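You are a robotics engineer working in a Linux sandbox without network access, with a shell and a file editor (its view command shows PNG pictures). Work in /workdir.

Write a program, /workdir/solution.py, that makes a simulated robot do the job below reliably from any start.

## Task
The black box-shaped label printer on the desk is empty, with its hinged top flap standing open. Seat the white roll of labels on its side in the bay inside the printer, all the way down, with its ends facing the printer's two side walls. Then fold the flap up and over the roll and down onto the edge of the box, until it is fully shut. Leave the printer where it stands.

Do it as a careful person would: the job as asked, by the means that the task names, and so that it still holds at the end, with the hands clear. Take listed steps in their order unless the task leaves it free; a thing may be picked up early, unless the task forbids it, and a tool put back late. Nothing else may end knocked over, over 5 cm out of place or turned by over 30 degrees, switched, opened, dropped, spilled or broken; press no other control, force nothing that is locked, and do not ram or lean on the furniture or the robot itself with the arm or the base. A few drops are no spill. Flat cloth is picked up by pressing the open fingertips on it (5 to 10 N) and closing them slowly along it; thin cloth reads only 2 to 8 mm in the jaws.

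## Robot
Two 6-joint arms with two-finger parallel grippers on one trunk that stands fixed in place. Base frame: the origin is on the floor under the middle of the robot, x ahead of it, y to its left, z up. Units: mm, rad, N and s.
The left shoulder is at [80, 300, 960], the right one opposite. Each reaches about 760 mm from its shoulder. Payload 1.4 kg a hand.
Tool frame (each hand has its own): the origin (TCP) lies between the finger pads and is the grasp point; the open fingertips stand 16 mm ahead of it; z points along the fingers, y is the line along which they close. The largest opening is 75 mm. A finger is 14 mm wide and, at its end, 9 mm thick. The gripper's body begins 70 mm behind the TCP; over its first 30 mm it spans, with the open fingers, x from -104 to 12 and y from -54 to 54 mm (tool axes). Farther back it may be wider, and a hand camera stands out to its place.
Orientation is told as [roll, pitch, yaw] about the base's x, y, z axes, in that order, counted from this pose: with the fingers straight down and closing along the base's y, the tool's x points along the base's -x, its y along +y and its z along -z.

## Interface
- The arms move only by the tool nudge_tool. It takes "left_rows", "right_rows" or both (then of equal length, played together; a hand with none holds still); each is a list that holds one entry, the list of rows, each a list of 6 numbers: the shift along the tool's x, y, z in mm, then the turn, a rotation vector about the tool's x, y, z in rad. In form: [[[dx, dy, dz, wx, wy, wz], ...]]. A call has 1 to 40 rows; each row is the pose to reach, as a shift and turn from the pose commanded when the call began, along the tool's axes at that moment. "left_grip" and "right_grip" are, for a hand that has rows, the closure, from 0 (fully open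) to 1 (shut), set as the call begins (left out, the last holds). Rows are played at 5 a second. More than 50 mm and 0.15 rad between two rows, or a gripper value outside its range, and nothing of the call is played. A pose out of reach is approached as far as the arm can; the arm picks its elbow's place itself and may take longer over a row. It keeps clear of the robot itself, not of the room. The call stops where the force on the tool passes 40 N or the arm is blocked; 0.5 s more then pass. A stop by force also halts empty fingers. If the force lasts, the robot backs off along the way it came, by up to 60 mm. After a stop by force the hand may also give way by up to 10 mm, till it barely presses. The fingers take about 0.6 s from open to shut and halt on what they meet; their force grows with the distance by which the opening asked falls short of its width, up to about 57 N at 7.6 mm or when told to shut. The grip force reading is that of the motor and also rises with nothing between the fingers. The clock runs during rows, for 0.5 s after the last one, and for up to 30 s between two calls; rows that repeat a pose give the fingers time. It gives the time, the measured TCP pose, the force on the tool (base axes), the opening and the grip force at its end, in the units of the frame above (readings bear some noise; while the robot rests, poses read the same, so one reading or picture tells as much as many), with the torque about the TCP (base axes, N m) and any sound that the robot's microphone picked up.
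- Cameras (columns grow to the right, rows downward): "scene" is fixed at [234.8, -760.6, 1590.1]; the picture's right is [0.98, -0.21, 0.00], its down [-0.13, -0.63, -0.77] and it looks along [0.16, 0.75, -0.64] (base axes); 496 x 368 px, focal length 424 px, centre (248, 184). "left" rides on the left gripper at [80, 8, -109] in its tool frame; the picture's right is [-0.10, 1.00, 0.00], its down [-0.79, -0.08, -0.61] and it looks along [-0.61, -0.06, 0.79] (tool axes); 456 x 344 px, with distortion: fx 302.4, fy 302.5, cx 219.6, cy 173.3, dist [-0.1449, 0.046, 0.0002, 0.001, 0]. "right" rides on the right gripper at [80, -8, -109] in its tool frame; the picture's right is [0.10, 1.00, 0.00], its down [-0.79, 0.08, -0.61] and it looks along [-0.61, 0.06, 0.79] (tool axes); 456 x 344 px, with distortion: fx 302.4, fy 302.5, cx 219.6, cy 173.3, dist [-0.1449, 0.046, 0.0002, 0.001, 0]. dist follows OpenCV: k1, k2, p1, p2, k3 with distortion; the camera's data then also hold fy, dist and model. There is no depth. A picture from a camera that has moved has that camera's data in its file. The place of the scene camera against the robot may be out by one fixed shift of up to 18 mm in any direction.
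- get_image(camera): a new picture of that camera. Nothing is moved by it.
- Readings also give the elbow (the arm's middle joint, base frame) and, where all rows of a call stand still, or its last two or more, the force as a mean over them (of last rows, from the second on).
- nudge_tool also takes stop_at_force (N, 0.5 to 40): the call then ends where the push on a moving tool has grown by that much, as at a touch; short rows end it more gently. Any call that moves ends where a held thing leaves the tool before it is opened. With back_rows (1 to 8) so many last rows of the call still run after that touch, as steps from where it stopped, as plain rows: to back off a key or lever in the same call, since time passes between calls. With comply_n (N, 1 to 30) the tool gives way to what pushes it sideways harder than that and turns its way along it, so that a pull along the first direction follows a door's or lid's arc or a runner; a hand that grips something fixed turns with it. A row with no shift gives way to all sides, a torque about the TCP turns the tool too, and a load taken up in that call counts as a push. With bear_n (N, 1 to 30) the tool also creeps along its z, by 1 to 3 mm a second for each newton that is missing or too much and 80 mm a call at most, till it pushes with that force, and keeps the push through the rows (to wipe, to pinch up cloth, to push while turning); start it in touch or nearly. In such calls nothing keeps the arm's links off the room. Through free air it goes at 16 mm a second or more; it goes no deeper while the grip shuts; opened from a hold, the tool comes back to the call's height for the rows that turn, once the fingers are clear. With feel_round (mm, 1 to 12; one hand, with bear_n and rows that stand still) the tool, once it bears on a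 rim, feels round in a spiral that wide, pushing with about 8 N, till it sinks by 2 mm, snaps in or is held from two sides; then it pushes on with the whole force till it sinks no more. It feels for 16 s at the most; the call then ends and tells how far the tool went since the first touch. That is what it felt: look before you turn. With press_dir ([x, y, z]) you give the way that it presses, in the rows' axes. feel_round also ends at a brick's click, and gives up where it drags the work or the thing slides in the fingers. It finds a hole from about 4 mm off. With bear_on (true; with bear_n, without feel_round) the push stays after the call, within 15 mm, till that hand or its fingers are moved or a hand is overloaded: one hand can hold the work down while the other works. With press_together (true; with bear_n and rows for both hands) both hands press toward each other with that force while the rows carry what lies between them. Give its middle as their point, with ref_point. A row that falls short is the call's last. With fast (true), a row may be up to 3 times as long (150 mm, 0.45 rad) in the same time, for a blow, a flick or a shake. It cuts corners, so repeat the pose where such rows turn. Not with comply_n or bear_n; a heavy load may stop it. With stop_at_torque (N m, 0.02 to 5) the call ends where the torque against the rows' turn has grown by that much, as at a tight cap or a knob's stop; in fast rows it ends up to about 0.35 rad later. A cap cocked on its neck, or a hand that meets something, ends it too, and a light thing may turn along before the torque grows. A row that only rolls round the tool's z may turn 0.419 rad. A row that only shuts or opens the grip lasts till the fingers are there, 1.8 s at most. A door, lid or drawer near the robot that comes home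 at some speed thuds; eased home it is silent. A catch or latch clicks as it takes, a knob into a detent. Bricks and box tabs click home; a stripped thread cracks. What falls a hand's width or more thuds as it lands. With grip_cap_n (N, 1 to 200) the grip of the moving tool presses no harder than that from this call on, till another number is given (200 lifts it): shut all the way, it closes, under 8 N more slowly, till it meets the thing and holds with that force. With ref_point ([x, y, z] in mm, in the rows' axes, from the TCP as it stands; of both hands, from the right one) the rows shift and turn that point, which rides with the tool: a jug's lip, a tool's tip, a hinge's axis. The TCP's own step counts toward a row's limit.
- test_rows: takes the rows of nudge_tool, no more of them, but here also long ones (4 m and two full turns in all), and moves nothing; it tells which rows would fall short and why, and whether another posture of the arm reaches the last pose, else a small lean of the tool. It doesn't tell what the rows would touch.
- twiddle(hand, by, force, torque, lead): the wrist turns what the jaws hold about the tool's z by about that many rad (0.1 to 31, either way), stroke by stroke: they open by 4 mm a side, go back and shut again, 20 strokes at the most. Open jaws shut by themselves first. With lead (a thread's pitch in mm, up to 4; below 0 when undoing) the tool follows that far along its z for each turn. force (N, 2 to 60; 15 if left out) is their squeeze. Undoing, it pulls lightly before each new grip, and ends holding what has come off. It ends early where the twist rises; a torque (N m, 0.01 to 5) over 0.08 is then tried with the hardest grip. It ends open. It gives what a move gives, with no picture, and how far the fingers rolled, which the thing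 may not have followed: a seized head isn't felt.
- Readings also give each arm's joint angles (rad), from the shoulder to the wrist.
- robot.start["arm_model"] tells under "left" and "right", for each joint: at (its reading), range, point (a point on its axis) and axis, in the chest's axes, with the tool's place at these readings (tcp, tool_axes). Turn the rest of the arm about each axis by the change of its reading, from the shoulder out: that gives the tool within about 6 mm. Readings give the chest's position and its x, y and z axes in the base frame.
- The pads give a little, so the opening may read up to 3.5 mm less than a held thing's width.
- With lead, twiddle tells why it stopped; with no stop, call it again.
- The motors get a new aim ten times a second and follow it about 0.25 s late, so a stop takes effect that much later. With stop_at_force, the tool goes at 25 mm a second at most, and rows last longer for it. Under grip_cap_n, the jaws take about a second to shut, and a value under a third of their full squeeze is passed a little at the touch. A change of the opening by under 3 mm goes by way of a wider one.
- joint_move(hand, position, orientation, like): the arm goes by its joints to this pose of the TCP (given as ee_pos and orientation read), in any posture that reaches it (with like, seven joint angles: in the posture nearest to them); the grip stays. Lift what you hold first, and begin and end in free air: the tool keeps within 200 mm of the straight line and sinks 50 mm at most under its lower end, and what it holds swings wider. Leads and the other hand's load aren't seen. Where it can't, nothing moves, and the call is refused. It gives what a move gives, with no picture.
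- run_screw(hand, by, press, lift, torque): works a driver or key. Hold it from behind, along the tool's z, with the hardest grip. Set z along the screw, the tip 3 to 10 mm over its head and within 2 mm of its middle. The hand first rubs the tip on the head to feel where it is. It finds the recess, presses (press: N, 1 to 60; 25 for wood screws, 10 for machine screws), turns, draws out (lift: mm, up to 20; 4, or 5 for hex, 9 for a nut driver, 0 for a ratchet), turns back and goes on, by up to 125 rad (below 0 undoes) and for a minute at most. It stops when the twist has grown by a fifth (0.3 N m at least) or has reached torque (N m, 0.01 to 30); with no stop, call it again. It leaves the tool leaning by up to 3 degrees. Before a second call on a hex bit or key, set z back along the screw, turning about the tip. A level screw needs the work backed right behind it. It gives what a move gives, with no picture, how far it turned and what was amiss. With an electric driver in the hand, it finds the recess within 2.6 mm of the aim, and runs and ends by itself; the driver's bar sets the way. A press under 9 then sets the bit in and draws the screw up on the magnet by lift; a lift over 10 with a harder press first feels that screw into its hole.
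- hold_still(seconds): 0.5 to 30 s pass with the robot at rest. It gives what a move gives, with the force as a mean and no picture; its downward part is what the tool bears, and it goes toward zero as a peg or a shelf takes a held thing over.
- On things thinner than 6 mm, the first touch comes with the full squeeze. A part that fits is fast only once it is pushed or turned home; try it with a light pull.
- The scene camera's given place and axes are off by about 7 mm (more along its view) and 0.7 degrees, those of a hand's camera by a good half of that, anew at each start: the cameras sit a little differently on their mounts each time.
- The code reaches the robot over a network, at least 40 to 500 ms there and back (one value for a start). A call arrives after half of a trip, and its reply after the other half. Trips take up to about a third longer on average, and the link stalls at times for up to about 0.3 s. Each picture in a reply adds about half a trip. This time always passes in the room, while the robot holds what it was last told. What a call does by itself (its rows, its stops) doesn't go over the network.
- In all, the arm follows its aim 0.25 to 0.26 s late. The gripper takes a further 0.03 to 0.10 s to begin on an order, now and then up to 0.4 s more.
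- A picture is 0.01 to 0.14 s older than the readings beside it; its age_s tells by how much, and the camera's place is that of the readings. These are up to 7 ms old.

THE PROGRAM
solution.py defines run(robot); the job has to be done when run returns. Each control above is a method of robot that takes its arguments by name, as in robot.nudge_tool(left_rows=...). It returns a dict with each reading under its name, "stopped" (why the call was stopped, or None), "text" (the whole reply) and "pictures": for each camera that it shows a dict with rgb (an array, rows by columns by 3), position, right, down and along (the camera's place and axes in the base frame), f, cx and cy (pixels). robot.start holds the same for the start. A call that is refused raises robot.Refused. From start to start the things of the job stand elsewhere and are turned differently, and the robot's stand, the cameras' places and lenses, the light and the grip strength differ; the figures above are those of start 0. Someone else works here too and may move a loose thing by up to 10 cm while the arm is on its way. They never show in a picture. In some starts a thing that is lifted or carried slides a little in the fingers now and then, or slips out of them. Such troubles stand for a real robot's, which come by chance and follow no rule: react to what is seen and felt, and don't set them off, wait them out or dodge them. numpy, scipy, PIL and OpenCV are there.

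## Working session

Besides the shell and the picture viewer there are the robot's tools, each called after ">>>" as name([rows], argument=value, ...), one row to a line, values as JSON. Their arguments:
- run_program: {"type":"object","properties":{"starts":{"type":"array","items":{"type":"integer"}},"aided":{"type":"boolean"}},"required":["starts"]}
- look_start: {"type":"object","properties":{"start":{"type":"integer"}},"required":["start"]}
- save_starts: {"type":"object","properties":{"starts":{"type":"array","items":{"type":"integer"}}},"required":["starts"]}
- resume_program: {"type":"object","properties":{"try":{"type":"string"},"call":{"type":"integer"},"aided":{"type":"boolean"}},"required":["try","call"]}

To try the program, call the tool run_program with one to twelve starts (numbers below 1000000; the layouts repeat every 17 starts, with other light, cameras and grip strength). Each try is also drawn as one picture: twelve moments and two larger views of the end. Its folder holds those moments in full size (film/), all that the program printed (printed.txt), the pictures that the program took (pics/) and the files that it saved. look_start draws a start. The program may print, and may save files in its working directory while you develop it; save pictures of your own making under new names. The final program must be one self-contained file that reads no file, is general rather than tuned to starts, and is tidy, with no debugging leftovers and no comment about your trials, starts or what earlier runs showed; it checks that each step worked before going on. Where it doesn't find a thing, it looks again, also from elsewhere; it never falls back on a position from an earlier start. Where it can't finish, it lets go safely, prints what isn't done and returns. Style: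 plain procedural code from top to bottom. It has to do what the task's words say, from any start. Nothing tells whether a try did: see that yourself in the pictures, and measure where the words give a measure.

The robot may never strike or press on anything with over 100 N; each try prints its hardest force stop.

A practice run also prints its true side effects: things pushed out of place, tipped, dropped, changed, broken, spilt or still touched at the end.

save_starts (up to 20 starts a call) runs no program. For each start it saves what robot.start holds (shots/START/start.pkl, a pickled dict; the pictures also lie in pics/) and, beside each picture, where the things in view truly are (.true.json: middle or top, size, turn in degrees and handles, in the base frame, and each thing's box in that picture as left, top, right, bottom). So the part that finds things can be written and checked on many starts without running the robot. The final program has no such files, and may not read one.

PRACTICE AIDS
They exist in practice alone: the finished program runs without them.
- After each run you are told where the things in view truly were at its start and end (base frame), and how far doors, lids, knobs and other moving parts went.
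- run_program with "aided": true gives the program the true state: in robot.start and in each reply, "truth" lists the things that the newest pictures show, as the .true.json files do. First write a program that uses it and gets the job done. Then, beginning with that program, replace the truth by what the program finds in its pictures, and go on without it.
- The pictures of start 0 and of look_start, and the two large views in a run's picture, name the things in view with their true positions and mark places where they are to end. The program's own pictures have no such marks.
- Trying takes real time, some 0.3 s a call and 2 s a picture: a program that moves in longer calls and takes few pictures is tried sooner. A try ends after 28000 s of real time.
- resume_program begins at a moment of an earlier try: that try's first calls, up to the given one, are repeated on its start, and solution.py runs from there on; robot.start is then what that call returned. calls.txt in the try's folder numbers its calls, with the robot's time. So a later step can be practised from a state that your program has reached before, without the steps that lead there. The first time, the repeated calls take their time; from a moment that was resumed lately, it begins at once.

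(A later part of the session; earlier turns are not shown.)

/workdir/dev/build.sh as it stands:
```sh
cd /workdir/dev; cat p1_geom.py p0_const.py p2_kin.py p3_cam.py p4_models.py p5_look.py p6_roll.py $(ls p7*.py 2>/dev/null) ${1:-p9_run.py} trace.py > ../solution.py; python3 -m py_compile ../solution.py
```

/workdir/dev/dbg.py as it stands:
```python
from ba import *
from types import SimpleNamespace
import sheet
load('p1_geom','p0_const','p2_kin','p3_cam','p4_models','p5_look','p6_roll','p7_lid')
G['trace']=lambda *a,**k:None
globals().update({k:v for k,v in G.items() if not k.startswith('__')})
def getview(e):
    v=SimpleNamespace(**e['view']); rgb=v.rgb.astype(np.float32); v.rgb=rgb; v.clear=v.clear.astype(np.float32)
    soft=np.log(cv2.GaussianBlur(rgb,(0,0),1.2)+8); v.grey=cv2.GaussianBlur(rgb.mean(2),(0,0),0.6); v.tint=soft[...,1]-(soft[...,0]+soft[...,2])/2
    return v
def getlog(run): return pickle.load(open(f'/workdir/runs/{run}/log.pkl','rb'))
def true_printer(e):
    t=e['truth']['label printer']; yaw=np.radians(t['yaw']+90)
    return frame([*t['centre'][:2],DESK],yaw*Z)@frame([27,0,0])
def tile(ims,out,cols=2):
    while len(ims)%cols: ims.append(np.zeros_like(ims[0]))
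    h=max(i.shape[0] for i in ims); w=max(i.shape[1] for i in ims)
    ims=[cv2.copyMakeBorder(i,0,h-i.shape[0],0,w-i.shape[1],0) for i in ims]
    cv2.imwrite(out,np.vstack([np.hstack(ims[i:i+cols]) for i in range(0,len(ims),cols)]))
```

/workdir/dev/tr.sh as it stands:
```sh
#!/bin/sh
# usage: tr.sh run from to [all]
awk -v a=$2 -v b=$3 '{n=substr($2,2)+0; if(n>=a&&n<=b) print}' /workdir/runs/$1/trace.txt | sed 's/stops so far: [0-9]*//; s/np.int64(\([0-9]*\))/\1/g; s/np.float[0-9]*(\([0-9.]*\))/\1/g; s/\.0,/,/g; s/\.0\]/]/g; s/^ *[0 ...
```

View /workdir/runs/012_start0/film.png

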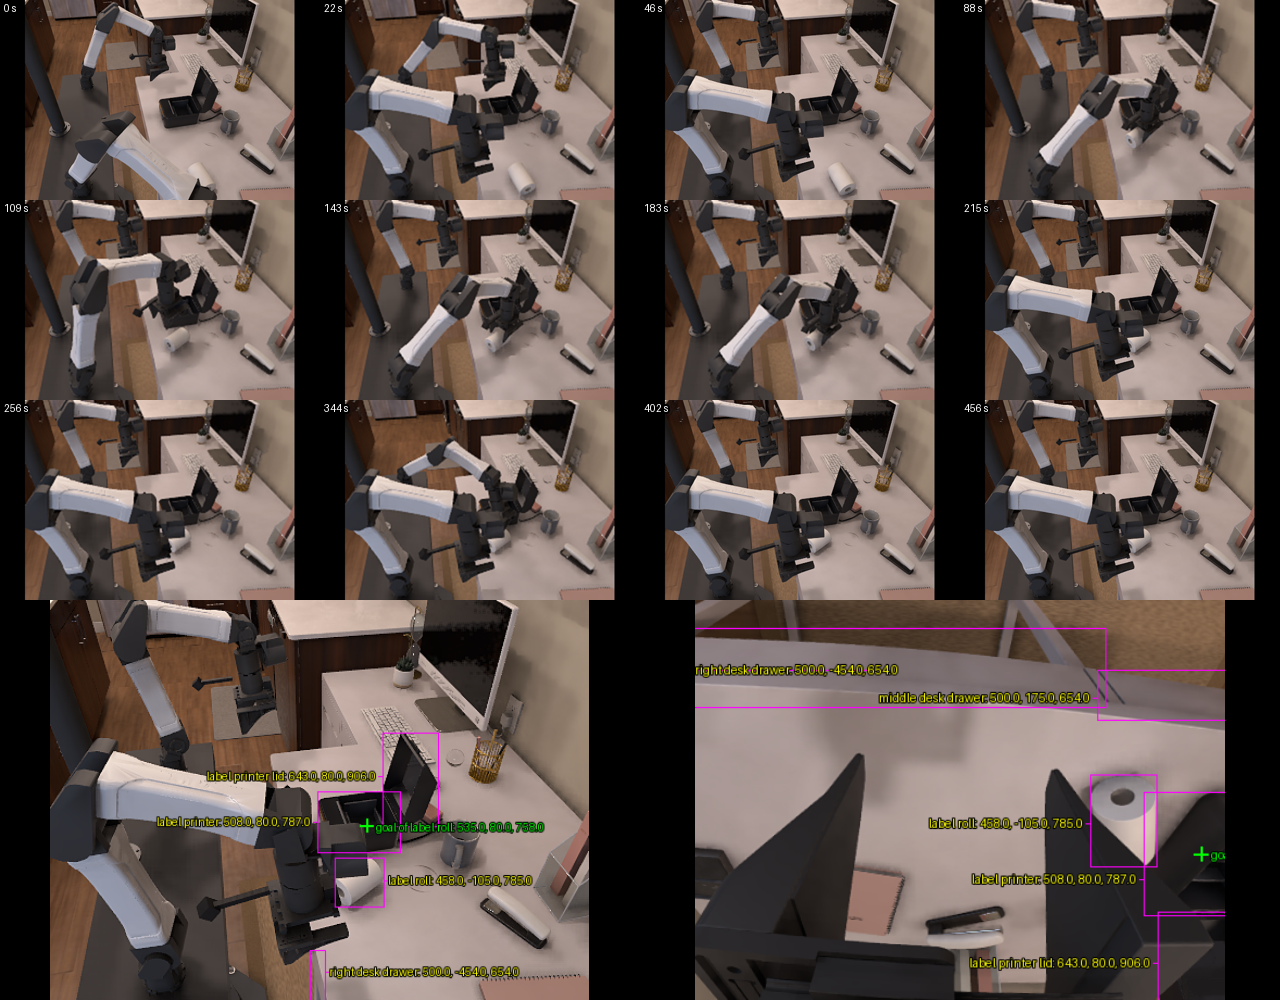

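```bash
cd /workdir; sh dev/tr.sh 012_start0 110 180 | sed 's/ prn.*//' | cut -c1-170 | head -50; echo; sh dev/tr.sh 012_start9 18 90 | sed 's/ prn.*//' | cut -c1-170 | head -50
```

```text
#110 look l pic35 TRUE roll [456, -101, 785] -150.0 9
#110 roll l fit=[sh 0.82 n 131 wh 0.92 shown 1.00 r 0.04 (456.7 -105.8 784.8 yaw 29.8 up 0.4)]
#117 look l pic36 TRUE roll [456, -101, 785] -150.0 9
#117 held l fit=[sh 0.75 n 104] held=(-3.4 2.4 12.0 yaw 0.2 up -1.3)
#122 look - pic37 TRUE roll [456, -101, 785] -150.0 8
#122 roll - fit=[sh 0.57 n 36 wh 0.98 shown 0.63 r 0.15 (277.4 -335.2 781.1 yaw 78.5 up -0.3)]
#124 look r pic38 TRUE roll [456, -101, 785] -150.0 8
#124 roll r fit=[sh 0.20 n 132 wh 0.62 shown 1.00 r 0.28 (276.9 -321.7 780.6 yaw 83.0 up -0.4)]
#126 look - pic39 TRUE roll [456, -101, 785] -150.0 8
#126 roll - fit=None
#128 look r pic40 TRUE roll [456, -101, 785] -150.0 8
#128 roll - fit=None
#131 look l pic41 TRUE roll [456, -101, 785] -150.0 8
#131 printer - fit=[sh 0.84 n 195 (533.1 77.1 747.7 yaw -0.9 up -0.5)]
#131 inside - fit=None rel=None
#134 look r pic42 TRUE roll [456, -101, 785] -150.0 8
#134 roll - fit=[sh 0.84 n 132 wh 0.76 shown 1.00 r 0.08 (457.2 -103.8 780.3 yaw 29.7 up -0.2)]
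#137 look l pic43 TRUE roll [456, -101, 785] -150.0 8
#137 roll l fit=[sh 0.82 n 132 wh 0.95 shown 1.00 r 0.04 (457.5 -106.1 784.4 yaw 29.8 up 0.5)]
#142 look l pic44 TRUE roll [456, -101, 785] -150.0 8
#142 roll l fit=[sh 0.77 n 118 wh 0.92 shown 1.00 r 0.02 (459.1 -104.4 785.3 yaw 30.0 up 0.5)]
#144 look l pic45 TRUE roll [456, -101, 785] -150.0 8
#144 roll l fit=[sh 0.82 n 131 wh 0.91 shown 1.00 r 0.04 (459.3 -103.8 785.4 yaw 30.0 up 0.5)]
#151 look l pic46 TRUE roll [459, -105, 785] -150.0 9
#151 held l fit=[sh 0.25 n 97] held=(-7.9 0.2 8.5 yaw 1.1 up 4.7)
#156 look - pic47 TRUE roll [458, -105, 785] -151.0 9
#156 roll - fit=[sh 0.79 n 51 wh 0.79 shown 0.70 r 0.25 (334.6 641.4 780.0 yaw 1.2 up 0.0)]
#158 look l pic48 TRUE roll [458, -105, 785] -151.0 9 lid 100.0
#158 roll l fit=[sh 0.16 n 132 wh 0.49 shown 1.00 r 0.23 (335.2 642.5 779.7 yaw 1.6 up -0.2)]
#160 look - pic49 TRUE roll [458, -105, 785] -151.0 9
#160 roll - fit=[sh 0.61 n 36 wh 0.98 shown 0.64 r 0.14 (277.9 -335.5 780.8 yaw 79.3 up -0.3)]
#162 look r pic50 TRUE roll [458, -105, 785] -151.0 9
#162 roll r fit=[sh 0.21 n 131 wh 0.59 shown 1.00 r 0.37 (279.3 -319.7 782.3 yaw 81.2 up -0.4)]
#164 look - pic51 TRUE roll [458, -105, 785] -151.0 9
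#164 roll - fit=[sh 0.59 n 35 wh 0.98 shown 0.64 r 0.14 (277.8 -335.4 780.9 yaw 79.0 up -0.3)]
#166 look r pic52 TRUE roll [458, -105, 785] -151.0 9
#166 roll r fit=[sh 0.20 n 131 wh 0.58 shown 1.00 r 0.33 (279.1 -319.9 782.7 yaw 80.9 up -0.4)]
#168 look - pic53 TRUE roll [458, -105, 785] -151.0 9
#168 roll - fit=[sh 0.57 n 35 wh 0.96 shown 0.65 r 0.15 (277.5 -334.8 781.7 yaw 79.0 up -0.3)]
#170 look r pic54 TRUE roll [458, -105, 785] -151.0 9
#170 roll r fit=[sh 0.21 n 131 wh 0.58 shown 1.00 r 0.35 (278.8 -319.3 783.8 yaw 80.9 up -0.3)]
#172 look - pic55 TRUE roll [458, -105, 785] -151.0 9
#172 roll - fit=[sh 0.59 n 35 wh 0.98 shown 0.64 r 0.15 (277.2 -335.4 781.4 yaw 78.4 up -0.3)]
#174 look r pic56 TRUE roll [458, -105, 785] -151.0 9
#174 roll r fit=[sh 0.19 n 131 wh 0.60 shown 1.00 r 0.30 (278.9 -324.7 782.8 yaw 80.9 up -0.3)]
#176 look - pic57 TRUE roll [458, -105, 785] -151.0 9
#176 roll - fit=[sh 0.61 n 35 wh 0.98 shown 0.64 r 0.16 (277.5 -335.4 780.9 yaw 78.3 up -0.3)]
#178 look r pic58 TRUE roll [458, -105, 785] -151.0 9
#178 roll r fit=[sh 0.18 n 132 wh 0.62 shown 1.00 r 0.26 (276.4 -321.8 780.4 yaw 83.3 up -0.6)]

#18 look r pic4 TRUE roll [566, -41, 785] -156.0 0
#18 printer - fit=None
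#20 look r pic5 TRUE roll [566, -41, 785] -156.0 0
#20 printer - fit=None
#23 look r pic6 TRUE roll [566, -41, 785] -156.0 0
#23 printer - fit=None
#25 look r pic7 TRUE roll [566, -41, 785] -156.0 0
#25 printer - fit=None
#27 look r pic8 TRUE roll [566, -41, 785] -156.0 0
#27 printer - fit=None
#29 look - pic9 TRUE roll [566, -41, 785] -156.0 0
#29 printer - fit=[sh 0.83 n 517 (582.2 108.9 755.2 yaw 0.2 up 0.1)]
#30 look - pic10 TRUE roll [566, -41, 785] -156.0 0
#30 roll - fit=[sh 0.73 n 133 wh 0.98 shown 1.00 r 0.03 (565.6 -40.0 776.8 yaw 23.5 up -0.0)]
#32 look r pic11 TRUE roll [647, -30, 785] 147.0 159
#32 roll r fit=[sh 0.57 n 61 wh 0.95 shown 0.66 r 0.38 (855.4 -210.3 795.5 yaw -118.0 up -85.5)]
#34 look - pic12 TRUE roll [647, -30, 785] 147.0 159
#34 roll - fit=[sh 0.86 n 134 wh 0.95 shown 1.00 r 0.18 (645.1 -27.2 779.8 yaw 147.0 up 0.2)]
#35 look - pic13 TRUE roll [647, -30, 785] 147.0 159
#35 roll - fit=None
#37 look r pic14 TRUE roll [647, -30, 785] 147.0 159
#37 roll - fit=None
#40 look l pic15 TRUE roll [647, -30, 785] 147.0 159
#40 printer - fit=[sh 0.83 n 188 (580.1 135.4 749.2 yaw 0.2 up 0.2)]
#40 inside - fit=None rel=None
#43 look r pic16 TRUE roll [647, -30, 785] 147.0 159
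#43 roll - fit=[sh 0.68 n 42 wh 0.79 shown 0.53 r 0.03 (288.8 -41.9 788.6 yaw 92.2 up 0.8)]
#46 look l pic17 TRUE roll [647, -30, 785] 147.0 159
#46 roll l fit=[sh 0.36 n 132 wh 0.60 shown 1.00 r 0.21 (296.5 -46.3 781.0 yaw 91.0 up 0.6)]
#48 look - pic18 TRUE roll [647, -30, 785] 147.0 159
#48 roll - fit=None
#50 look r pic19 TRUE roll [647, -30, 785] 147.0 159
#50 roll - fit=None
#53 look l pic20 TRUE roll [647, -30, 785] 147.0 159
#53 printer - fit=[sh 0.82 n 186 (579.7 135.7 748.6 yaw 0.2 up 0.0)]
#53 inside - fit=None rel=None
#56 look r pic21 TRUE roll [647, -30, 785] 147.0 159
#56 roll - fit=[sh 0.67 n 40 wh 0.76 shown 0.49 r 0.00 (289.2 -43.5 788.2 yaw 92.3 up 0.7)]
#59 look l pic22 TRUE roll [647, -30, 785] 147.0 159
#59 roll l fit=[sh 0.25 n 132 wh 0.71 shown 1.00 r 0.25 (291.6 -47.6 786.8 yaw 96.7 up 0.7)]
#61 look - pic23 TRUE roll [647, -30, 785] 147.0 159
#61 roll - fit=None
#63 look r pic24 TRUE roll [647, -30, 785] 147.0 159
#63 roll - fit=None
#66 look l pic25 TRUE roll [647, -30, 785] 147.0 159
#66 printer - fit=[sh 0.84 n 185 (580.0 135.5 748.7 yaw 0.1 up 0.1)]
#66 inside - fit=None rel=None
#69 look r pic26 TRUE roll [647, -30, 785] 147.0 159
#69 roll - fit=None
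#71 look r pic27 TRUE roll [647, -30, 785] 147.0 159
```

```bash
cd /workdir; sh dev/tr.sh 012_start6 18 270 | grep -v 'look\|held l' | sed 's/ prn.*//' | cut -c1-170 | head -90
```

```text
#18 printer - fit=None
#20 printer - fit=None
#23 printer - fit=None
#25 printer - fit=None
#27 printer - fit=None
#29 printer - fit=[sh 0.91 n 509 (596.6 176.3 755.0 yaw -0.1 up -0.5)]
#30 roll - fit=[sh 0.84 n 134 wh 0.85 shown 1.00 r 0.18 (568.4 -6.1 782.3 yaw 54.4 up -0.1)]
#32 roll l fit=[sh 0.80 n 76 wh 0.98 shown 1.00 r 0.01 (568.7 -11.2 785.3 yaw 54.7 up 0.5)]
#37 roll l fit=[sh 0.72 n 131 wh 0.87 shown 1.00 r 0.01 (568.7 -10.8 786.7 yaw 54.8 up 0.3)]
#49 roll - fit=[sh 0.84 n 134 wh 0.85 shown 1.00 r 0.17 (565.7 -4.4 782.6 yaw 54.2 up -0.1)]
#51 roll l fit=[sh 0.81 n 85 wh 0.98 shown 1.00 r 0.00 (566.4 -8.9 784.2 yaw 54.4 up 0.2)]
#54 roll l fit=[sh 0.72 n 130 wh 0.87 shown 1.00 r 0.04 (565.3 -9.6 786.9 yaw 54.7 up 0.3)]
#66 roll - fit=[sh 0.85 n 134 wh 0.86 shown 1.00 r 0.17 (564.4 -3.4 782.0 yaw 54.3 up -0.1)]
#68 roll l fit=[sh 0.79 n 132 wh 0.96 shown 1.00 r 0.04 (563.9 -9.3 786.2 yaw 54.5 up -0.3)]
#73 roll l fit=[sh 0.76 n 118 wh 0.91 shown 0.98 r 0.02 (563.8 -9.1 787.2 yaw 54.7 up -0.3)]
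#77 roll l fit=[sh 0.76 n 131 wh 0.88 shown 1.00 r 0.01 (564.7 -8.0 786.5 yaw 54.8 up -0.3)]
#89 roll - fit=[sh 0.85 n 134 wh 0.86 shown 1.00 r 0.18 (568.0 -5.9 781.6 yaw 54.3 up -0.1)]
#91 roll l fit=[sh 0.79 n 126 wh 0.96 shown 1.00 r 0.05 (567.1 -11.7 786.1 yaw 54.6 up -0.3)]
#96 roll l fit=[sh 0.75 n 130 wh 0.87 shown 1.00 r 0.02 (567.2 -11.9 786.7 yaw 54.6 up -0.2)]
#101 roll l fit=[sh 0.75 n 118 wh 0.90 shown 0.88 r 0.06 (568.3 -10.6 787.3 yaw 54.7 up -0.3)]
#106 roll l fit=[sh 0.78 n 131 wh 0.88 shown 1.00 r 0.02 (568.8 -9.5 786.9 yaw 54.7 up -0.1)]
#118 roll - fit=[sh 0.84 n 134 wh 0.85 shown 1.00 r 0.17 (571.4 -8.1 781.8 yaw 54.6 up -0.1)]
#120 roll l fit=[sh 0.81 n 131 wh 0.95 shown 1.00 r 0.08 (570.4 -14.3 786.8 yaw 55.2 up -0.3)]
#125 roll l fit=[sh 0.72 n 117 wh 0.90 shown 0.90 r 0.05 (567.7 -11.1 787.5 yaw 55.1 up -0.2)]
#130 roll l fit=[sh 0.74 n 122 wh 0.85 shown 1.00 r 0.04 (567.6 -10.6 786.0 yaw 55.4 up -0.2)]
#135 roll l fit=[sh 0.76 n 119 wh 0.90 shown 0.93 r 0.01 (568.3 -10.1 786.0 yaw 55.5 up -0.2)]
#140 roll l fit=[sh 0.77 n 130 wh 0.88 shown 1.00 r 0.02 (568.4 -10.5 786.3 yaw 55.5 up -0.4)]
#144 roll l fit=[sh 0.79 n 131 wh 0.89 shown 1.00 r 0.03 (568.3 -10.1 786.3 yaw 55.4 up -0.1)]
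#156 roll - fit=[sh 0.84 n 134 wh 0.85 shown 1.00 r 0.18 (578.0 -13.2 783.6 yaw 55.4 up 0.0)]
#158 roll l fit=[sh 0.51 n 131 wh 0.97 shown 1.00 r 0.02 (581.4 -16.3 782.7 yaw 55.6 up -0.4)]
#160 roll - fit=[sh 0.85 n 134 wh 0.86 shown 1.00 r 0.18 (577.9 -13.3 783.7 yaw 55.4 up 0.0)]
#162 roll l fit=[sh 0.75 n 90 wh 0.97 shown 1.00 r 0.01 (580.0 -17.5 784.2 yaw 56.0 up 0.2)]
#167 roll l fit=[sh 0.76 n 109 wh 0.90 shown 0.88 r 0.02 (579.8 -16.4 787.1 yaw 56.3 up 0.1)]
#172 roll l fit=[sh 0.80 n 131 wh 0.89 shown 1.00 r 0.04 (578.7 -17.7 787.7 yaw 56.2 up -0.2)]
#183 printer - fit=[sh 0.85 n 201 (589.7 176.7 753.7 yaw -0.3 up 0.3)]
#183 plan l plan=(0, array([0.24, 0.2 , 0.17, 0.14]))
#183 carry l levels=[0, 0, 2, 5, 5, 6, 6, 6, 6, 6, 6, 6, 6, 6, 6] needed=13.12 gap=16.12
#185 bay l fit=[sh 0.69 n 170 (595.0 179.5 751.5 yaw 0.1 up 0.0)] rel=(10.1 -9.1 125.7 yaw -90.9 up 2.6)
#190 bay l fit=[sh 0.70 n 152 (594.0 177.0 751.4 yaw -0.1 up -0.2)] rel=(-1.4 -1.7 107.5 yaw -90.0 up 1.1)
#195 bay l fit=[sh 0.69 n 156 (594.6 178.1 751.6 yaw 0.1 up -0.1)] rel=(-0.1 -0.8 104.2 yaw -90.2 up 0.1)
#197 bay l fit=[sh 0.67 n 134 (594.5 179.0 749.4 yaw -0.0 up 0.0)] rel=(20.6 -6.1 94.7 yaw -90.3 up 1.6)
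#203 bay l fit=[sh 0.68 n 151 (594.4 177.8 751.0 yaw 0.1 up -0.1)] rel=(-1.2 1.2 102.3 yaw -90.2 up 0.2)
#205 bay l fit=[sh 0.71 n 128 (593.8 177.1 749.8 yaw 0.2 up 0.0)] rel=(-1.2 0.2 78.7 yaw -89.8 up 0.3)
#213 printer - fit=[sh 0.87 n 201 (593.1 178.5 750.7 yaw -0.1 up 0.3)]
#213 inside - fit=[sh 0.99 n 88 wh 0.98 shown 1.00 (599.1 177.4 794.0 yaw 89.9 up -0.1)] rel=(6.3 -1.1 43.3 yaw 90.0 up -0.1)
#221 lidfit - fits=[(0, 0.27, 0.75), (0, 0.26, 0.75), (2.5, 0.25, 0.73), (60, 0.2, 0.88), (5, 0.22, 0.73)]
#224 lidfit - fits=[(100, 0.91, 0.85), (100, 0.91, 0.85), (102.5, 0.9, 0.85), (97.5, 0.88, 0.86), (95, 0.86, 0.87)]
#232 lidfit - fits=[(0, 0.27, 0.75), (0, 0.26, 0.75), (2.5, 0.25, 0.74), (5, 0.25, 0.73), (10, 0.25, 0.65)]
#235 lidfit - fits=[(100, 0.89, 0.84), (100, 0.89, 0.84), (102.5, 0.88, 0.84), (97.5, 0.84, 0.85), (95, 0.83, 0.86)]
#243 lidfit - fits=[(60, 0.24, 0.94), (60, 0.24, 0.94), (62.5, 0.23, 0.95), (0, 0.29, 0.74), (57.5, 0.23, 0.93)]
#246 lidfit - fits=[(60, 0.85, 0.98), (60, 0.84, 0.98), (62.5, 0.79, 0.97), (55, 0.76, 0.97), (57.5, 0.73, 0.99)]
#250 play l (533.7 180.5 895.7 yaw 167.0 up -26.2) F [-4.5, 1, 0.5] w 0.0 lag [5, 18, 2, 7, 0, 5]  heard: click
#256 lidfit - fits=[(30, 0.31, 0.87), (30, 0.31, 0.88), (27.5, 0.26, 0.85), (32.5, 0.21, 0.88), (35, 0.16, 0.76)]
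#259 lidfit - fits=[(0, 0.86, 0.99), (0, 0.85, 0.99), (2.5, 0.84, 1.0), (5, 0.79, 1.0), (10, 0.65, 0.98)]
```

```bash
cd /workdir; sh dev/tr.sh 012_start6 9 50 all | sed 's/ prn.*//' | cut -c1-200; echo ...; sh dev/tr.sh 012_start6 183 260 all | grep -v 'held l\|look' | sed 's/ prn.*//' | cut -c1-200
```

```text
#9 look - pic0 TRUE roll [493, -19, 785] -43.0 0
#10 play l (477.7 205.4 943.8 yaw 166.9 up -16.7) F [-4.2, 1.6, -1.6] w 75.0 lag [4, 5, 0, -4, 4, 2] 
#11 look l pic1 TRUE roll [493, -19, 785] -43.0 0
#11 printer - fit=[sh 0.93 n 356 (576.7 180.8 744.8 yaw -0.1 up -1.7)]
#11 calibrate - printer=[590.24 178.73 -0.00] left=[0.02 0.06 -0.00 -0.43 -1.33 0.17 -0.12] right=[0.00 0.00 0.00 0.00 0.00 0.00 0.00]
#12 play l (433.3 179.3 989.9 yaw 161.1 up -8.6) F [-5.5, 2.3, -2] w 75.0 lag [4, 15, -20, 9, 3, -1] 
#13 look l pic2 TRUE roll [493, -19, 785] -43.0 0
#13 printer - fit=[sh 0.86 n 387 (588.4 177.6 749.7 yaw -0.3 up -0.4)]
#13 calibrate - printer=[591.08 178.92 -0.00] left=[0.06 0.08 -0.00 -0.39 -1.60 0.38 -0.03] right=[0.00 0.00 0.00 0.00 0.00 0.00 0.00]
#14 play l (261.4 341.1 965.9 yaw -179.9 up -6.1) F [3.5, -0.1, 1.1] w 75.0 lag [3, -7, 3, 9, -4, 1] 
#15 play r (471.9 83.2 911.3 yaw -136.9 up -34.4) F [-5.3, -5.6, -1.5] w 74.8 lag [2, 9, 1, -5, -7, -7] 
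#16 look r pic3 TRUE roll [493, -19, 785] -43.0 0
#16 printer - fit=None
#17 play r (421.5 33.3 951.6 yaw -136.9 up -25.9) F [3.4, 3.7, 2.2] w 74.8 lag [-2, -13, -1, 10, -1, -4] 
#18 look r pic4 TRUE roll [560, -8, 785] 55.0 145
#18 printer - fit=None
#19 play r (481.6 93.8 890.1 yaw -136.8 up -45.8) F [-0.8, -0.4, 1.3] w 74.8 lag [1, 16, 3, -9, -3, 2] 
#20 look r pic5 TRUE roll [560, -8, 785] 55.0 145
#20 printer - fit=None
#21 play r (260.2 -339.0 964.4 yaw -179.7 up -5.9) F [1, 0.7, -1.5] w 74.8 lag [-6, -9, -8, 7, 3, -4] 
#22 play r (470.1 82.9 908.8 yaw -137.0 up -34.2) F [-4.2, -4.5, -1.3] w 74.8 lag [1, 14, -9, 6, -4, -7] 
#23 look r pic6 TRUE roll [560, -8, 785] 55.0 145
#23 printer - fit=None
#24 play r (420.9 32.4 950.9 yaw -137.1 up -25.2) F [1.4, 2.4, -0.9] w 74.8 lag [-3, -16, 3, 3, 2, -7] 
#25 look r pic7 TRUE roll [560, -8, 785] 55.0 145
#25 printer - fit=None
#26 play r (483.8 93.3 887.9 yaw -136.0 up -45.7) F [-1.5, -2.6, 1.2] w 74.8 lag [3, 9, 7, -12, -3, 2] 
#27 look r pic8 TRUE roll [560, -8, 785] 55.0 145
#27 printer - fit=None
#28 play r (259.6 -339.0 966.1 yaw -179.8 up -6.4) F [0.2, 0.2, -1.2] w 74.8 lag [-1, -2, -12, 4, 9, -2] 
#29 look - pic9 TRUE roll [560, -8, 785] 55.0 145
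#29 printer - fit=[sh 0.91 n 509 (596.6 176.3 755.0 yaw -0.1 up -0.5)]
#30 look - pic10 TRUE roll [560, -8, 785] 55.0 145
#30 roll - fit=[sh 0.84 n 134 wh 0.85 shown 1.00 r 0.18 (568.4 -6.1 782.3 yaw 54.4 up -0.1)]
#31 play l (535.9 10.6 890.6 yaw -125.7 up -0.0) F [-8, 3.5, -1.5] w 75.0 lag [4, 14, -14, 9, 3, 5] 
#32 look l pic11 TRUE roll [560, -8, 785] 55.0 145
#32 roll l fit=[sh 0.80 n 76 wh 0.98 shown 1.00 r 0.01 (568.7 -11.2 785.3 yaw 54.7 up 0.5)]
#33 play l (551.3 -6.8 843.8 yaw -125.5 up -0.4) F [-6.4, 4.7, 0.7] w 75.0 lag [4, 4, 10, -14, 6, 5] 
#34 play l (549.9 -4.7 837.9 yaw -125.2 up -0.5) F [5.7, -2.1, -0.7] w 75.0 lag [4, -7, -15, 13, 3, 2] 
#35 play l (548.6 -5.2 844.7 yaw -125.5 up -0.6) F [-1.7, 1.9, -0.6] w 75.0 lag [2, -7, 4, -2, -7, 0] 
#36 play l (549.7 -5.3 844.5 yaw -125.4 up -0.4) F [-0.5, -1, 0.5] w 75.0 lag [0, -4, 4, -6, -4, 1] 
#37 look l pic12 TRUE roll [560, -8, 785] 55.0 145
#37 roll l fit=[sh 0.72 n 131 wh 0.87 shown 1.00 r 0.01 (568.7 -10.8 786.7 yaw 54.8 up 0.3)]
#38 play l (556.6 -8.9 817.7 yaw -125.1 up -0.1) F [-6.9, 4.2, 0.2] w 75.0 lag [0, 17, -17, 1, -2, 4] 
#39 play l (564.0 -14.9 799.5 yaw -125.1 up -0.4) F [-5.9, 2.8, 2.8] w 75.0 lag [2, 23, 8, -28, -5, 1] 
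#40 play l (564.7 -13.5 798.9 yaw -125.0 up -0.6) F [3, -1.5, 5.5] w 75.0 lag [-2, 31, 15, -40, -12, -3] 
#41 play l (565.5 -12.3 797.5 yaw -124.8 up -0.9) F [-6.5, 1.9, 6.6] w 75.0 lag [-1, 32, 29, -57, -23, -4] 
#42 play l (565.2 -12.6 797.3 yaw -124.8 up -0.9) F [1.3, -1.3, 9] w 75.0 lag [-3, 41, 35, -69, -31, -6] 
#43 play l (565.4 -12.8 797.6 yaw -124.8 up -1.0) F [1.9, -1.1, 10] w 75.0 lag [-3, 49, 19, -64, -40, -7] 
#44 look l pic13 TRUE roll [562, -9, 785] 55.0 141
#44 held l fit=[sh 0.72 n 109] held=(-3.3 0.9 12.2 yaw -0.2 up -1.3)
#45 play l (565.4 -12.8 797.6 yaw -124.8 up -1.0) F [1.61, -1.54, 9.33] w 75.0 lag [-3, 51, 19, -64, -40, -7] 
#46 play l (556.2 -11.3 804.7 yaw -125.6 up 0.5) F [4.7, -3, -1.8] w 75.0 lag [0, -20, 5, 10, -12, -2] 
#47 play l (544.1 -2.8 850.2 yaw -125.1 up -0.2) F [4.4, -1.7, -2.2] w 75.0 lag [0, -16, -4, 4, 1, 1] 
#48 play l (261.9 338.8 966.3 yaw 179.8 up -6.3) F [3.5, -0.6, 1.6] w 75.0 lag [-5, -9, 7, 5, 2, -6] 
#49 look - pic14 TRUE roll [557, -6, 785] 55.0 150
#49 roll - fit=[sh 0.84 n 134 wh 0.85 shown 1.00 r 0.17 (565.7 -4.4 782.6 yaw 54.2 up -0.1)]
#50 play l (530.8 14.9 878.4 yaw -126.2 up 0.4) F [-6.1, 3.3, -0.9] w 75.0 lag [3, 5, 7, -9, 4, 10] 
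...
#183 printer - fit=[sh 0.85 n 201 (589.7 176.7 753.7 yaw -0.3 up 0.3)]
#183 plan l plan=(0, array([0.24, 0.2 , 0.17, 0.14]))
#183 carry l levels=[0, 0, 2, 5, 5, 6, 6, 6, 6, 6, 6, 6, 6, 6, 6] needed=13.12 gap=16.12
#184 play l (602.5 164.4 885.8 yaw -90.9 up 2.3) F [7.1, -0.3, -2] w 68.5 lag [-3, -41, 14, -36, -15, -5] 
#185 bay l fit=[sh 0.69 n 170 (595.0 179.5 751.5 yaw 0.1 up 0.0)] rel=(10.1 -9.1 125.7 yaw -90.9 up 2.6)
#186 play l (589.1 176.9 845.4 yaw -90.0 up -1.3) F [-3.1, 0, -0.7] w 68.5 lag [1, 12, -29, 5, -4, 10] 
#187 play l (592.0 165.9 865.8 yaw -90.4 up 1.7) F [15.2, -2, -1.6] w 68.5 lag [2, -28, -11, -7, -20, 5] 
#188 play l (608.7 173.8 867.7 yaw -89.8 up -0.6) F [4.1, -1.2, -2.1] w 68.5 lag [0, -24, -9, -24, -4, 2] 
#189 play l (591.1 169.1 867.4 yaw -90.2 up 0.8) F [2.8, 0.1, -2.6] w 68.5 lag [2, -20, -9, -17, -12, 3] 
#190 bay l fit=[sh 0.70 n 152 (594.0 177.0 751.4 yaw -0.1 up -0.2)] rel=(-1.4 -1.7 107.5 yaw -90.0 up 1.1)
#191 play l (607.3 172.3 854.9 yaw -90.1 up -0.9) F [-1, 0.8, -1.4] w 68.5 lag [4, 5, -19, -16, 0, 1] 
#192 play l (591.9 169.9 860.9 yaw -90.2 up -0.1) F [-1.2, 0.5, -4.7] w 68.5 lag [3, -35, -8, -15, -15, 4] 
#193 play l (610.9 170.9 865.6 yaw -89.8 up -0.8) F [4.6, -1, -3.8] w 68.5 lag [2, -32, -4, -15, -3, 2] 
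#194 play l (592.8 170.9 864.3 yaw -90.2 up -0.2) F [3.6, 0.4, -2.7] w 68.5 lag [0, -29, -11, -13, -14, -1] 
#195 bay l fit=[sh 0.69 n 156 (594.6 178.1 751.6 yaw 0.1 up -0.1)] rel=(-0.1 -0.8 104.2 yaw -90.2 up 0.1)
#196 play l (612.7 166.8 852.5 yaw -90.2 up 1.0) F [-1.2, 0.3, 1.7] w 68.5 lag [-1, 19, -8, -12, -4, 1] 
#197 bay l fit=[sh 0.67 n 134 (594.5 179.0 749.4 yaw -0.0 up 0.0)] rel=(20.6 -6.1 94.7 yaw -90.3 up 1.6)
#198 play l (612.9 166.4 852.9 yaw -90.2 up 1.0) F [-8.6, 1.5, -1.5] w 68.5 lag [0, -2, -3, -9, -3, 1] 
#199 play l (591.8 175.7 858.3 yaw -89.8 up -1.8) F [15, -2.4, -1.2] w 68.5 lag [2, -28, -14, -5, 0, 0] 
#200 play l (591.4 172.0 861.9 yaw -90.1 up 0.1) F [-0.1, 0.2, -3.1] w 68.5 lag [1, -25, -15, -8, -8, 2] 
#201 play l (592.9 174.6 861.1 yaw -90.0 up -1.4) F [1.2, -0.3, -2.7] w 68.5 lag [2, -21, -19, -5, -3, 3] 
#202 play l (591.5 172.5 861.8 yaw -90.1 up -0.6) F [-2.5, 0.8, -3.2] w 68.5 lag [-1, -17, -20, -11, -16, 4] 
#203 bay l fit=[sh 0.68 n 151 (594.4 177.8 751.0 yaw 0.1 up -0.1)] rel=(-1.2 1.2 102.3 yaw -90.2 up 0.2)
#204 play l (591.2 170.8 836.9 yaw -89.7 up -0.5) F [-6.9, 1, -2.7] w 68.5 lag [3, 4, -23, -7, -11, 0] 
#205 bay l fit=[sh 0.71 n 128 (593.8 177.1 749.8 yaw 0.2 up 0.0)] rel=(-1.2 0.2 78.7 yaw -89.8 up 0.3)
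#206 play l (607.7 169.1 829.5 yaw -89.9 up -0.6) F [-8.8, 2.2, -1.2] w 68.5 lag [2, 0, -6, -39, -2, -1] 
#207 play l (594.2 170.3 814.5 yaw -90.0 up -0.6) F [-2.7, 0.8, -0.9] w 68.5 lag [0, 5, -20, -3, -13, 4] 
#208 play l (594.0 171.9 811.5 yaw -89.9 up -1.0) F [-1.3, -0.1, -1.3] w 68.5 lag [1, 8, -26, 2, -1, 5] 
#209 play l (594.9 171.9 812.2 yaw -89.6 up -1.0) F [-4.89, 0.91, -0.65] w 74.9 lag [1, 8, -22, 2, -1, -1] 
#210 play l (597.5 170.7 856.7 yaw -89.7 up -0.8) F [0, -0.7, -2.2] w 74.9 lag [2, -27, 12, -11, -2, 1] 
#211 play l (588.2 170.7 897.8 yaw -89.4 up -0.8) F [-4, 0.2, -2.8] w 74.9 lag [4, -16, 9, -5, -3, 3] 
#212 play l (549.5 187.7 911.0 yaw 167.4 up -22.8) F [6.5, -1.3, 1.4] w 74.9 lag [4, -14, 2, 0, -4, -8] 
#213 printer - fit=[sh 0.87 n 201 (593.1 178.5 750.7 yaw -0.1 up 0.3)]
#213 inside - fit=[sh 0.99 n 88 wh 0.98 shown 1.00 (599.1 177.4 794.0 yaw 89.9 up -0.1)] rel=(6.3 -1.1 43.3 yaw 90.0 up -0.1)
#214 play l (650.2 176.3 1050.9 yaw -90.1 up 0.9) F [4.8, -1.1, 0.7] w 74.9 lag [2, -14, 3, -10, 1, 3] 
#215 play l (709.5 174.8 967.7 yaw -90.8 up 0.5) F [-14.4, 1.7, -1.4] w 74.9 lag [-1, 13, -8, 3, -1, -3] 
#216 play l (634.0 177.4 985.6 yaw -90.2 up 1.2) F [7.3, -1.2, -0.6] w 74.9 lag [7, -14, 9, -13, 12, 0] 
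#217 play l (551.3 177.1 933.0 yaw -90.0 up 0.9) F [0.2, 0.8, 2.8] w 74.9 lag [3, 8, 6, -4, 4, 0] 
#218 play l (477.7 178.1 968.2 yaw -90.0 up 0.4) F [3.2, 0.6, -1.4] w 74.9 lag [5, -16, 3, 25, 5, 6] 
#219 play l (259.1 339.1 963.0 yaw 179.9 up -4.5) F [0.1, 0.4, 0.6] w 74.9 lag [-2, 1, 0, 7, 2, -6] 
#220 play r (425.3 33.8 984.1 yaw -137.3 up -34.9) F [-3.4, -3.2, -1.9] w 74.8 lag [5, 18, -20, 5, -4, -8] 
#221 lidfit - fits=[(0, 0.27, 0.75), (0, 0.26, 0.75), (2.5, 0.25, 0.73), (60, 0.2, 0.88), (5, 0.22, 0.73)]
#222 play r (259.0 -339.9 966.4 yaw -179.7 up -5.7) F [2.4, 0.6, 1.6] w 74.8 lag [-2, -3, 2, 1, 6, -2] 
#223 play l (418.7 224.5 1037.0 yaw 167.0 up -16.3) F [-4.3, 1.1, -3.3] w 74.9 lag [5, 6, -2, -3, 4, 1] 
#224 lidfit - fits=[(100, 0.91, 0.85), (100, 0.91, 0.85), (102.5, 0.9, 0.85), (97.5, 0.88, 0.86), (95, 0.86, 0.87)]
#225 play l (649.5 177.9 1047.6 yaw -90.2 up 0.6) F [-6.3, 2.1, -1.6] w 74.9 lag [5, 11, -8, -7, 5, 8] 
#226 play l (709.6 176.9 972.7 yaw -90.6 up 0.2) F [-7.4, 1.1, -0.5] w 74.9 lag [-1, 12, -8, 6, -1, -3] 
#227 play l (634.2 177.8 985.6 yaw -90.1 up 1.1) F [5, 0.2, 0] w 74.9 lag [7, -13, 11, -15, 11, 2] 
#228 play l (550.6 177.7 934.3 yaw -90.1 up 0.9) F [1.6, 0.7, 3] w 74.9 lag [6, 13, 5, -15, 7, 0] 
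#229 play l (476.7 179.4 966.5 yaw -89.9 up 0.1) F [3.5, -1.6, -1.2] w 74.9 lag [6, -8, 6, 7, 5, 5] 
#230 play l (259.8 339.9 963.2 yaw -180.0 up -4.9) F [-3.1, -0.3, -1.5] w 74.9 lag [5, 0, -4, 3, 7, -1] 
#231 play r (426.2 35.8 985.3 yaw -137.2 up -34.5) F [-3.9, -2.7, -1.2] w 74.8 lag [3, 5, 3, -9, -3, -7] 
#232 lidfit - fits=[(0, 0.27, 0.75), (0, 0.26, 0.75), (2.5, 0.25, 0.74), (5, 0.25, 0.73), (10, 0.25, 0.65)]
#233 play r (259.6 -340.5 964.9 yaw -179.7 up -5.9) F [0.5, 0.8, 1.3] w 74.8 lag [-1, -5, 4, 4, 6, 1] 
#234 play l (419.8 222.6 1038.7 yaw 166.6 up -16.8) F [-5.1, 1.2, -2] w 74.9 lag [5, 7, -1, -6, 4, 6] 
#235 lidfit - fits=[(100, 0.89, 0.84), (100, 0.89, 0.84), (102.5, 0.88, 0.84), (97.5, 0.84, 0.85), (95, 0.83, 0.86)]
#236 play l (648.9 176.2 1049.4 yaw -90.0 up 0.8) F [-5.8, 2.4, -1.5] w 74.9 lag [3, 15, -10, -8, 1, 3] 
#237 play l (709.7 177.0 974.2 yaw -90.2 up 0.1) F [-6.2, 0.9, -1] w 74.9 lag [-1, 17, -15, 9, -3, -2] 
#238 play l (637.4 176.7 989.6 yaw -89.6 up 1.5) F [4.2, -0.2, -0.5] w 74.9 lag [5, -10, 10, 16, 0, -5] 
#239 play l (558.9 175.8 964.1 yaw -90.0 up 2.7) F [0.9, 1.7, 4.8] w 74.9 lag [4, 30, 25, 52, 2, -10] 
#240 play l (476.5 178.1 964.7 yaw -90.1 up 0.4) F [4.2, -1.1, -2.3] w 74.9 lag [4, -6, 6, 9, 3, 2] 
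#241 play l (259.2 339.1 962.4 yaw -179.8 up -4.6) F [1.1, 0.8, -0.7] w 74.9 lag [4, -2, 6, 1, 6, -6] 
#242 play r (423.5 34.7 983.5 yaw -137.2 up -34.4) F [-3, -3.7, -0.9] w 74.8 lag [0, 10, -8, -1, -5, -8] 
#243 lidfit - fits=[(60, 0.24, 0.94), (60, 0.24, 0.94), (62.5, 0.23, 0.95), (0, 0.29, 0.74), (57.5, 0.23, 0.93)]
#244 play r (259.8 -341.1 965.2 yaw -179.7 up -5.9) F [2.1, 0.6, 0] w 74.8 lag [1, -4, 3, 4, 7, 4] 
#245 play l (421.5 222.9 1039.9 yaw 166.7 up -17.3) F [-4.7, 2.3, -2.9] w 74.9 lag [4, 7, -5, 1, -1, 2] 
#246 lidfit - fits=[(60, 0.85, 0.98), (60, 0.84, 0.98), (62.5, 0.79, 0.97), (55, 0.76, 0.97), (57.5, 0.73, 0.99)]
#247 play l (683.6 176.6 987.9 yaw 166.6 up -56.4) F [1.6, -0.1, 0.4] w 74.9 lag [-3, -1, 4, -2, -2, -5] 
#248 play l (683.2 176.9 987.0 yaw 166.7 up -56.3) F [4.08, -1.23, 1.44] w 0.0 lag [-3, -1, 2, -1, -2, -5] 
#249 play l (604.4 181.2 954.1 yaw 167.2 up -42.3) F [3.6, -0.5, -1] w 0.0 lag [5, -16, 5, 15, 1, 3] 
#250 play l (533.7 180.5 895.7 yaw 167.0 up -26.2) F [-4.5, 1, 0.5] w 0.0 lag [5, 18, 2, 7, 0, 5]  heard: click
#251 play l (551.6 175.6 895.9 yaw 167.0 up -30.6) F [-0.4, 0.3, 5.1] w 0.0 lag [3, 26, 12, -22, -5, 4] 
#252 play l (533.8 180.3 938.5 yaw 167.4 up -25.8) F [-2.2, -0.2, -2.3] w 0.0 lag [2, -7, -2, 0, -2, 1] 
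#253 play l (533.8 180.1 938.7 yaw 167.4 up -25.8) F [0.26, 0, -0.94] w 74.8 lag [2, -7, -2, 0, -2, 1] 
#254 play l (258.8 339.1 965.8 yaw 179.7 up -5.7) F [-0.9, -3.2, -0.6] w 74.8 lag [-4, -3, 2, 0, -3, -2] 
#255 play r (424.7 33.4 984.8 yaw -137.5 up -34.5) F [-3.7, -3.9, -1.7] w 74.8 lag [4, 11, -6, -1, -1, -5] 
#256 lidfit - fits=[(30, 0.31, 0.87), (30, 0.31, 0.88), (27.5, 0.26, 0.85), (32.5, 0.21, 0.88), (35, 0.16, 0.76)]
#257 play r (258.6 -339.9 965.6 yaw -179.7 up -5.5) F [1, 0.9, 1.3] w 74.8 lag [1, -3, 4, -2, 8, 2] 
#258 play l (422.1 223.1 1034.9 yaw 167.0 up -16.4) F [-3.9, 1.3, -3.4] w 74.8 lag [6, 4, -2, -3, 3, 2] 
#259 lidfit - fits=[(0, 0.86, 0.99), (0, 0.85, 0.99), (2.5, 0.84, 1.0), (5, 0.79, 1.0), (10, 0.65, 0.98)]
#260 play l (282.1 344.0 966.2 yaw 179.6 up -11.0) F [2.7, -0.8, 0.2] w 74.8 lag [-3, -5, 10, -4, -6, -2] 
```

```bash
cd /workdir; cat dev/sheet.py; cat > /tmp/a.py <<'E'
import sys; sys.path.insert(0,'/workdir/dev')
from dbg import *
L=getlog('012_start6')
ims=[]
for e in L:
    if e['n'] in (16,18,20,221,44,256):
        im=e['view']['rgb'][...,::-1].copy(); cv2.putText(im,f"{e['n']} {e['hand']}",(5,20),0,0.7,(0,255,0),2); ims.append(im)
tile(ims,'/tmp/o.png',3)
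E
cd dev; python3 /tmp/a.py
```

```text
import sys,cv2,numpy as np,os
def sheet(files,out,cols=3,gamma=1.0,rot=False,scale=1):
    ims=[]
    for f in files:
        im=cv2.imread(f) if isinstance(f,str) else f
        if rot and isinstance(f,str) and 'scene' not in f: im=im[::-1,::-1]
        im=(255*(im/255.)**gamma).astype(np.uint8)
        im=cv2.resize(im,(int(456*scale),int(344*scale)),interpolation=cv2.INTER_CUBIC if scale>=1 else cv2.INTER_AREA)
        if isinstance(f,str): cv2.putText(im,os.path.basename(f)[:-4],(5,15),0,0.5,(0,255,255),1)
        ims.append(im)
    while len(ims)%cols: ims.append(np.zeros_like(ims[0]))
    cv2.imwrite(out,np.vstack([np.hstack(ims[i:i+cols]) for i in range(0,len(ims),cols)]))
if __name__=='__main__':
    sheet(sys.argv[5:],sys.argv[1],int(sys.argv[2]),float(sys.argv[3]),True,float(sys.argv[4]))
```

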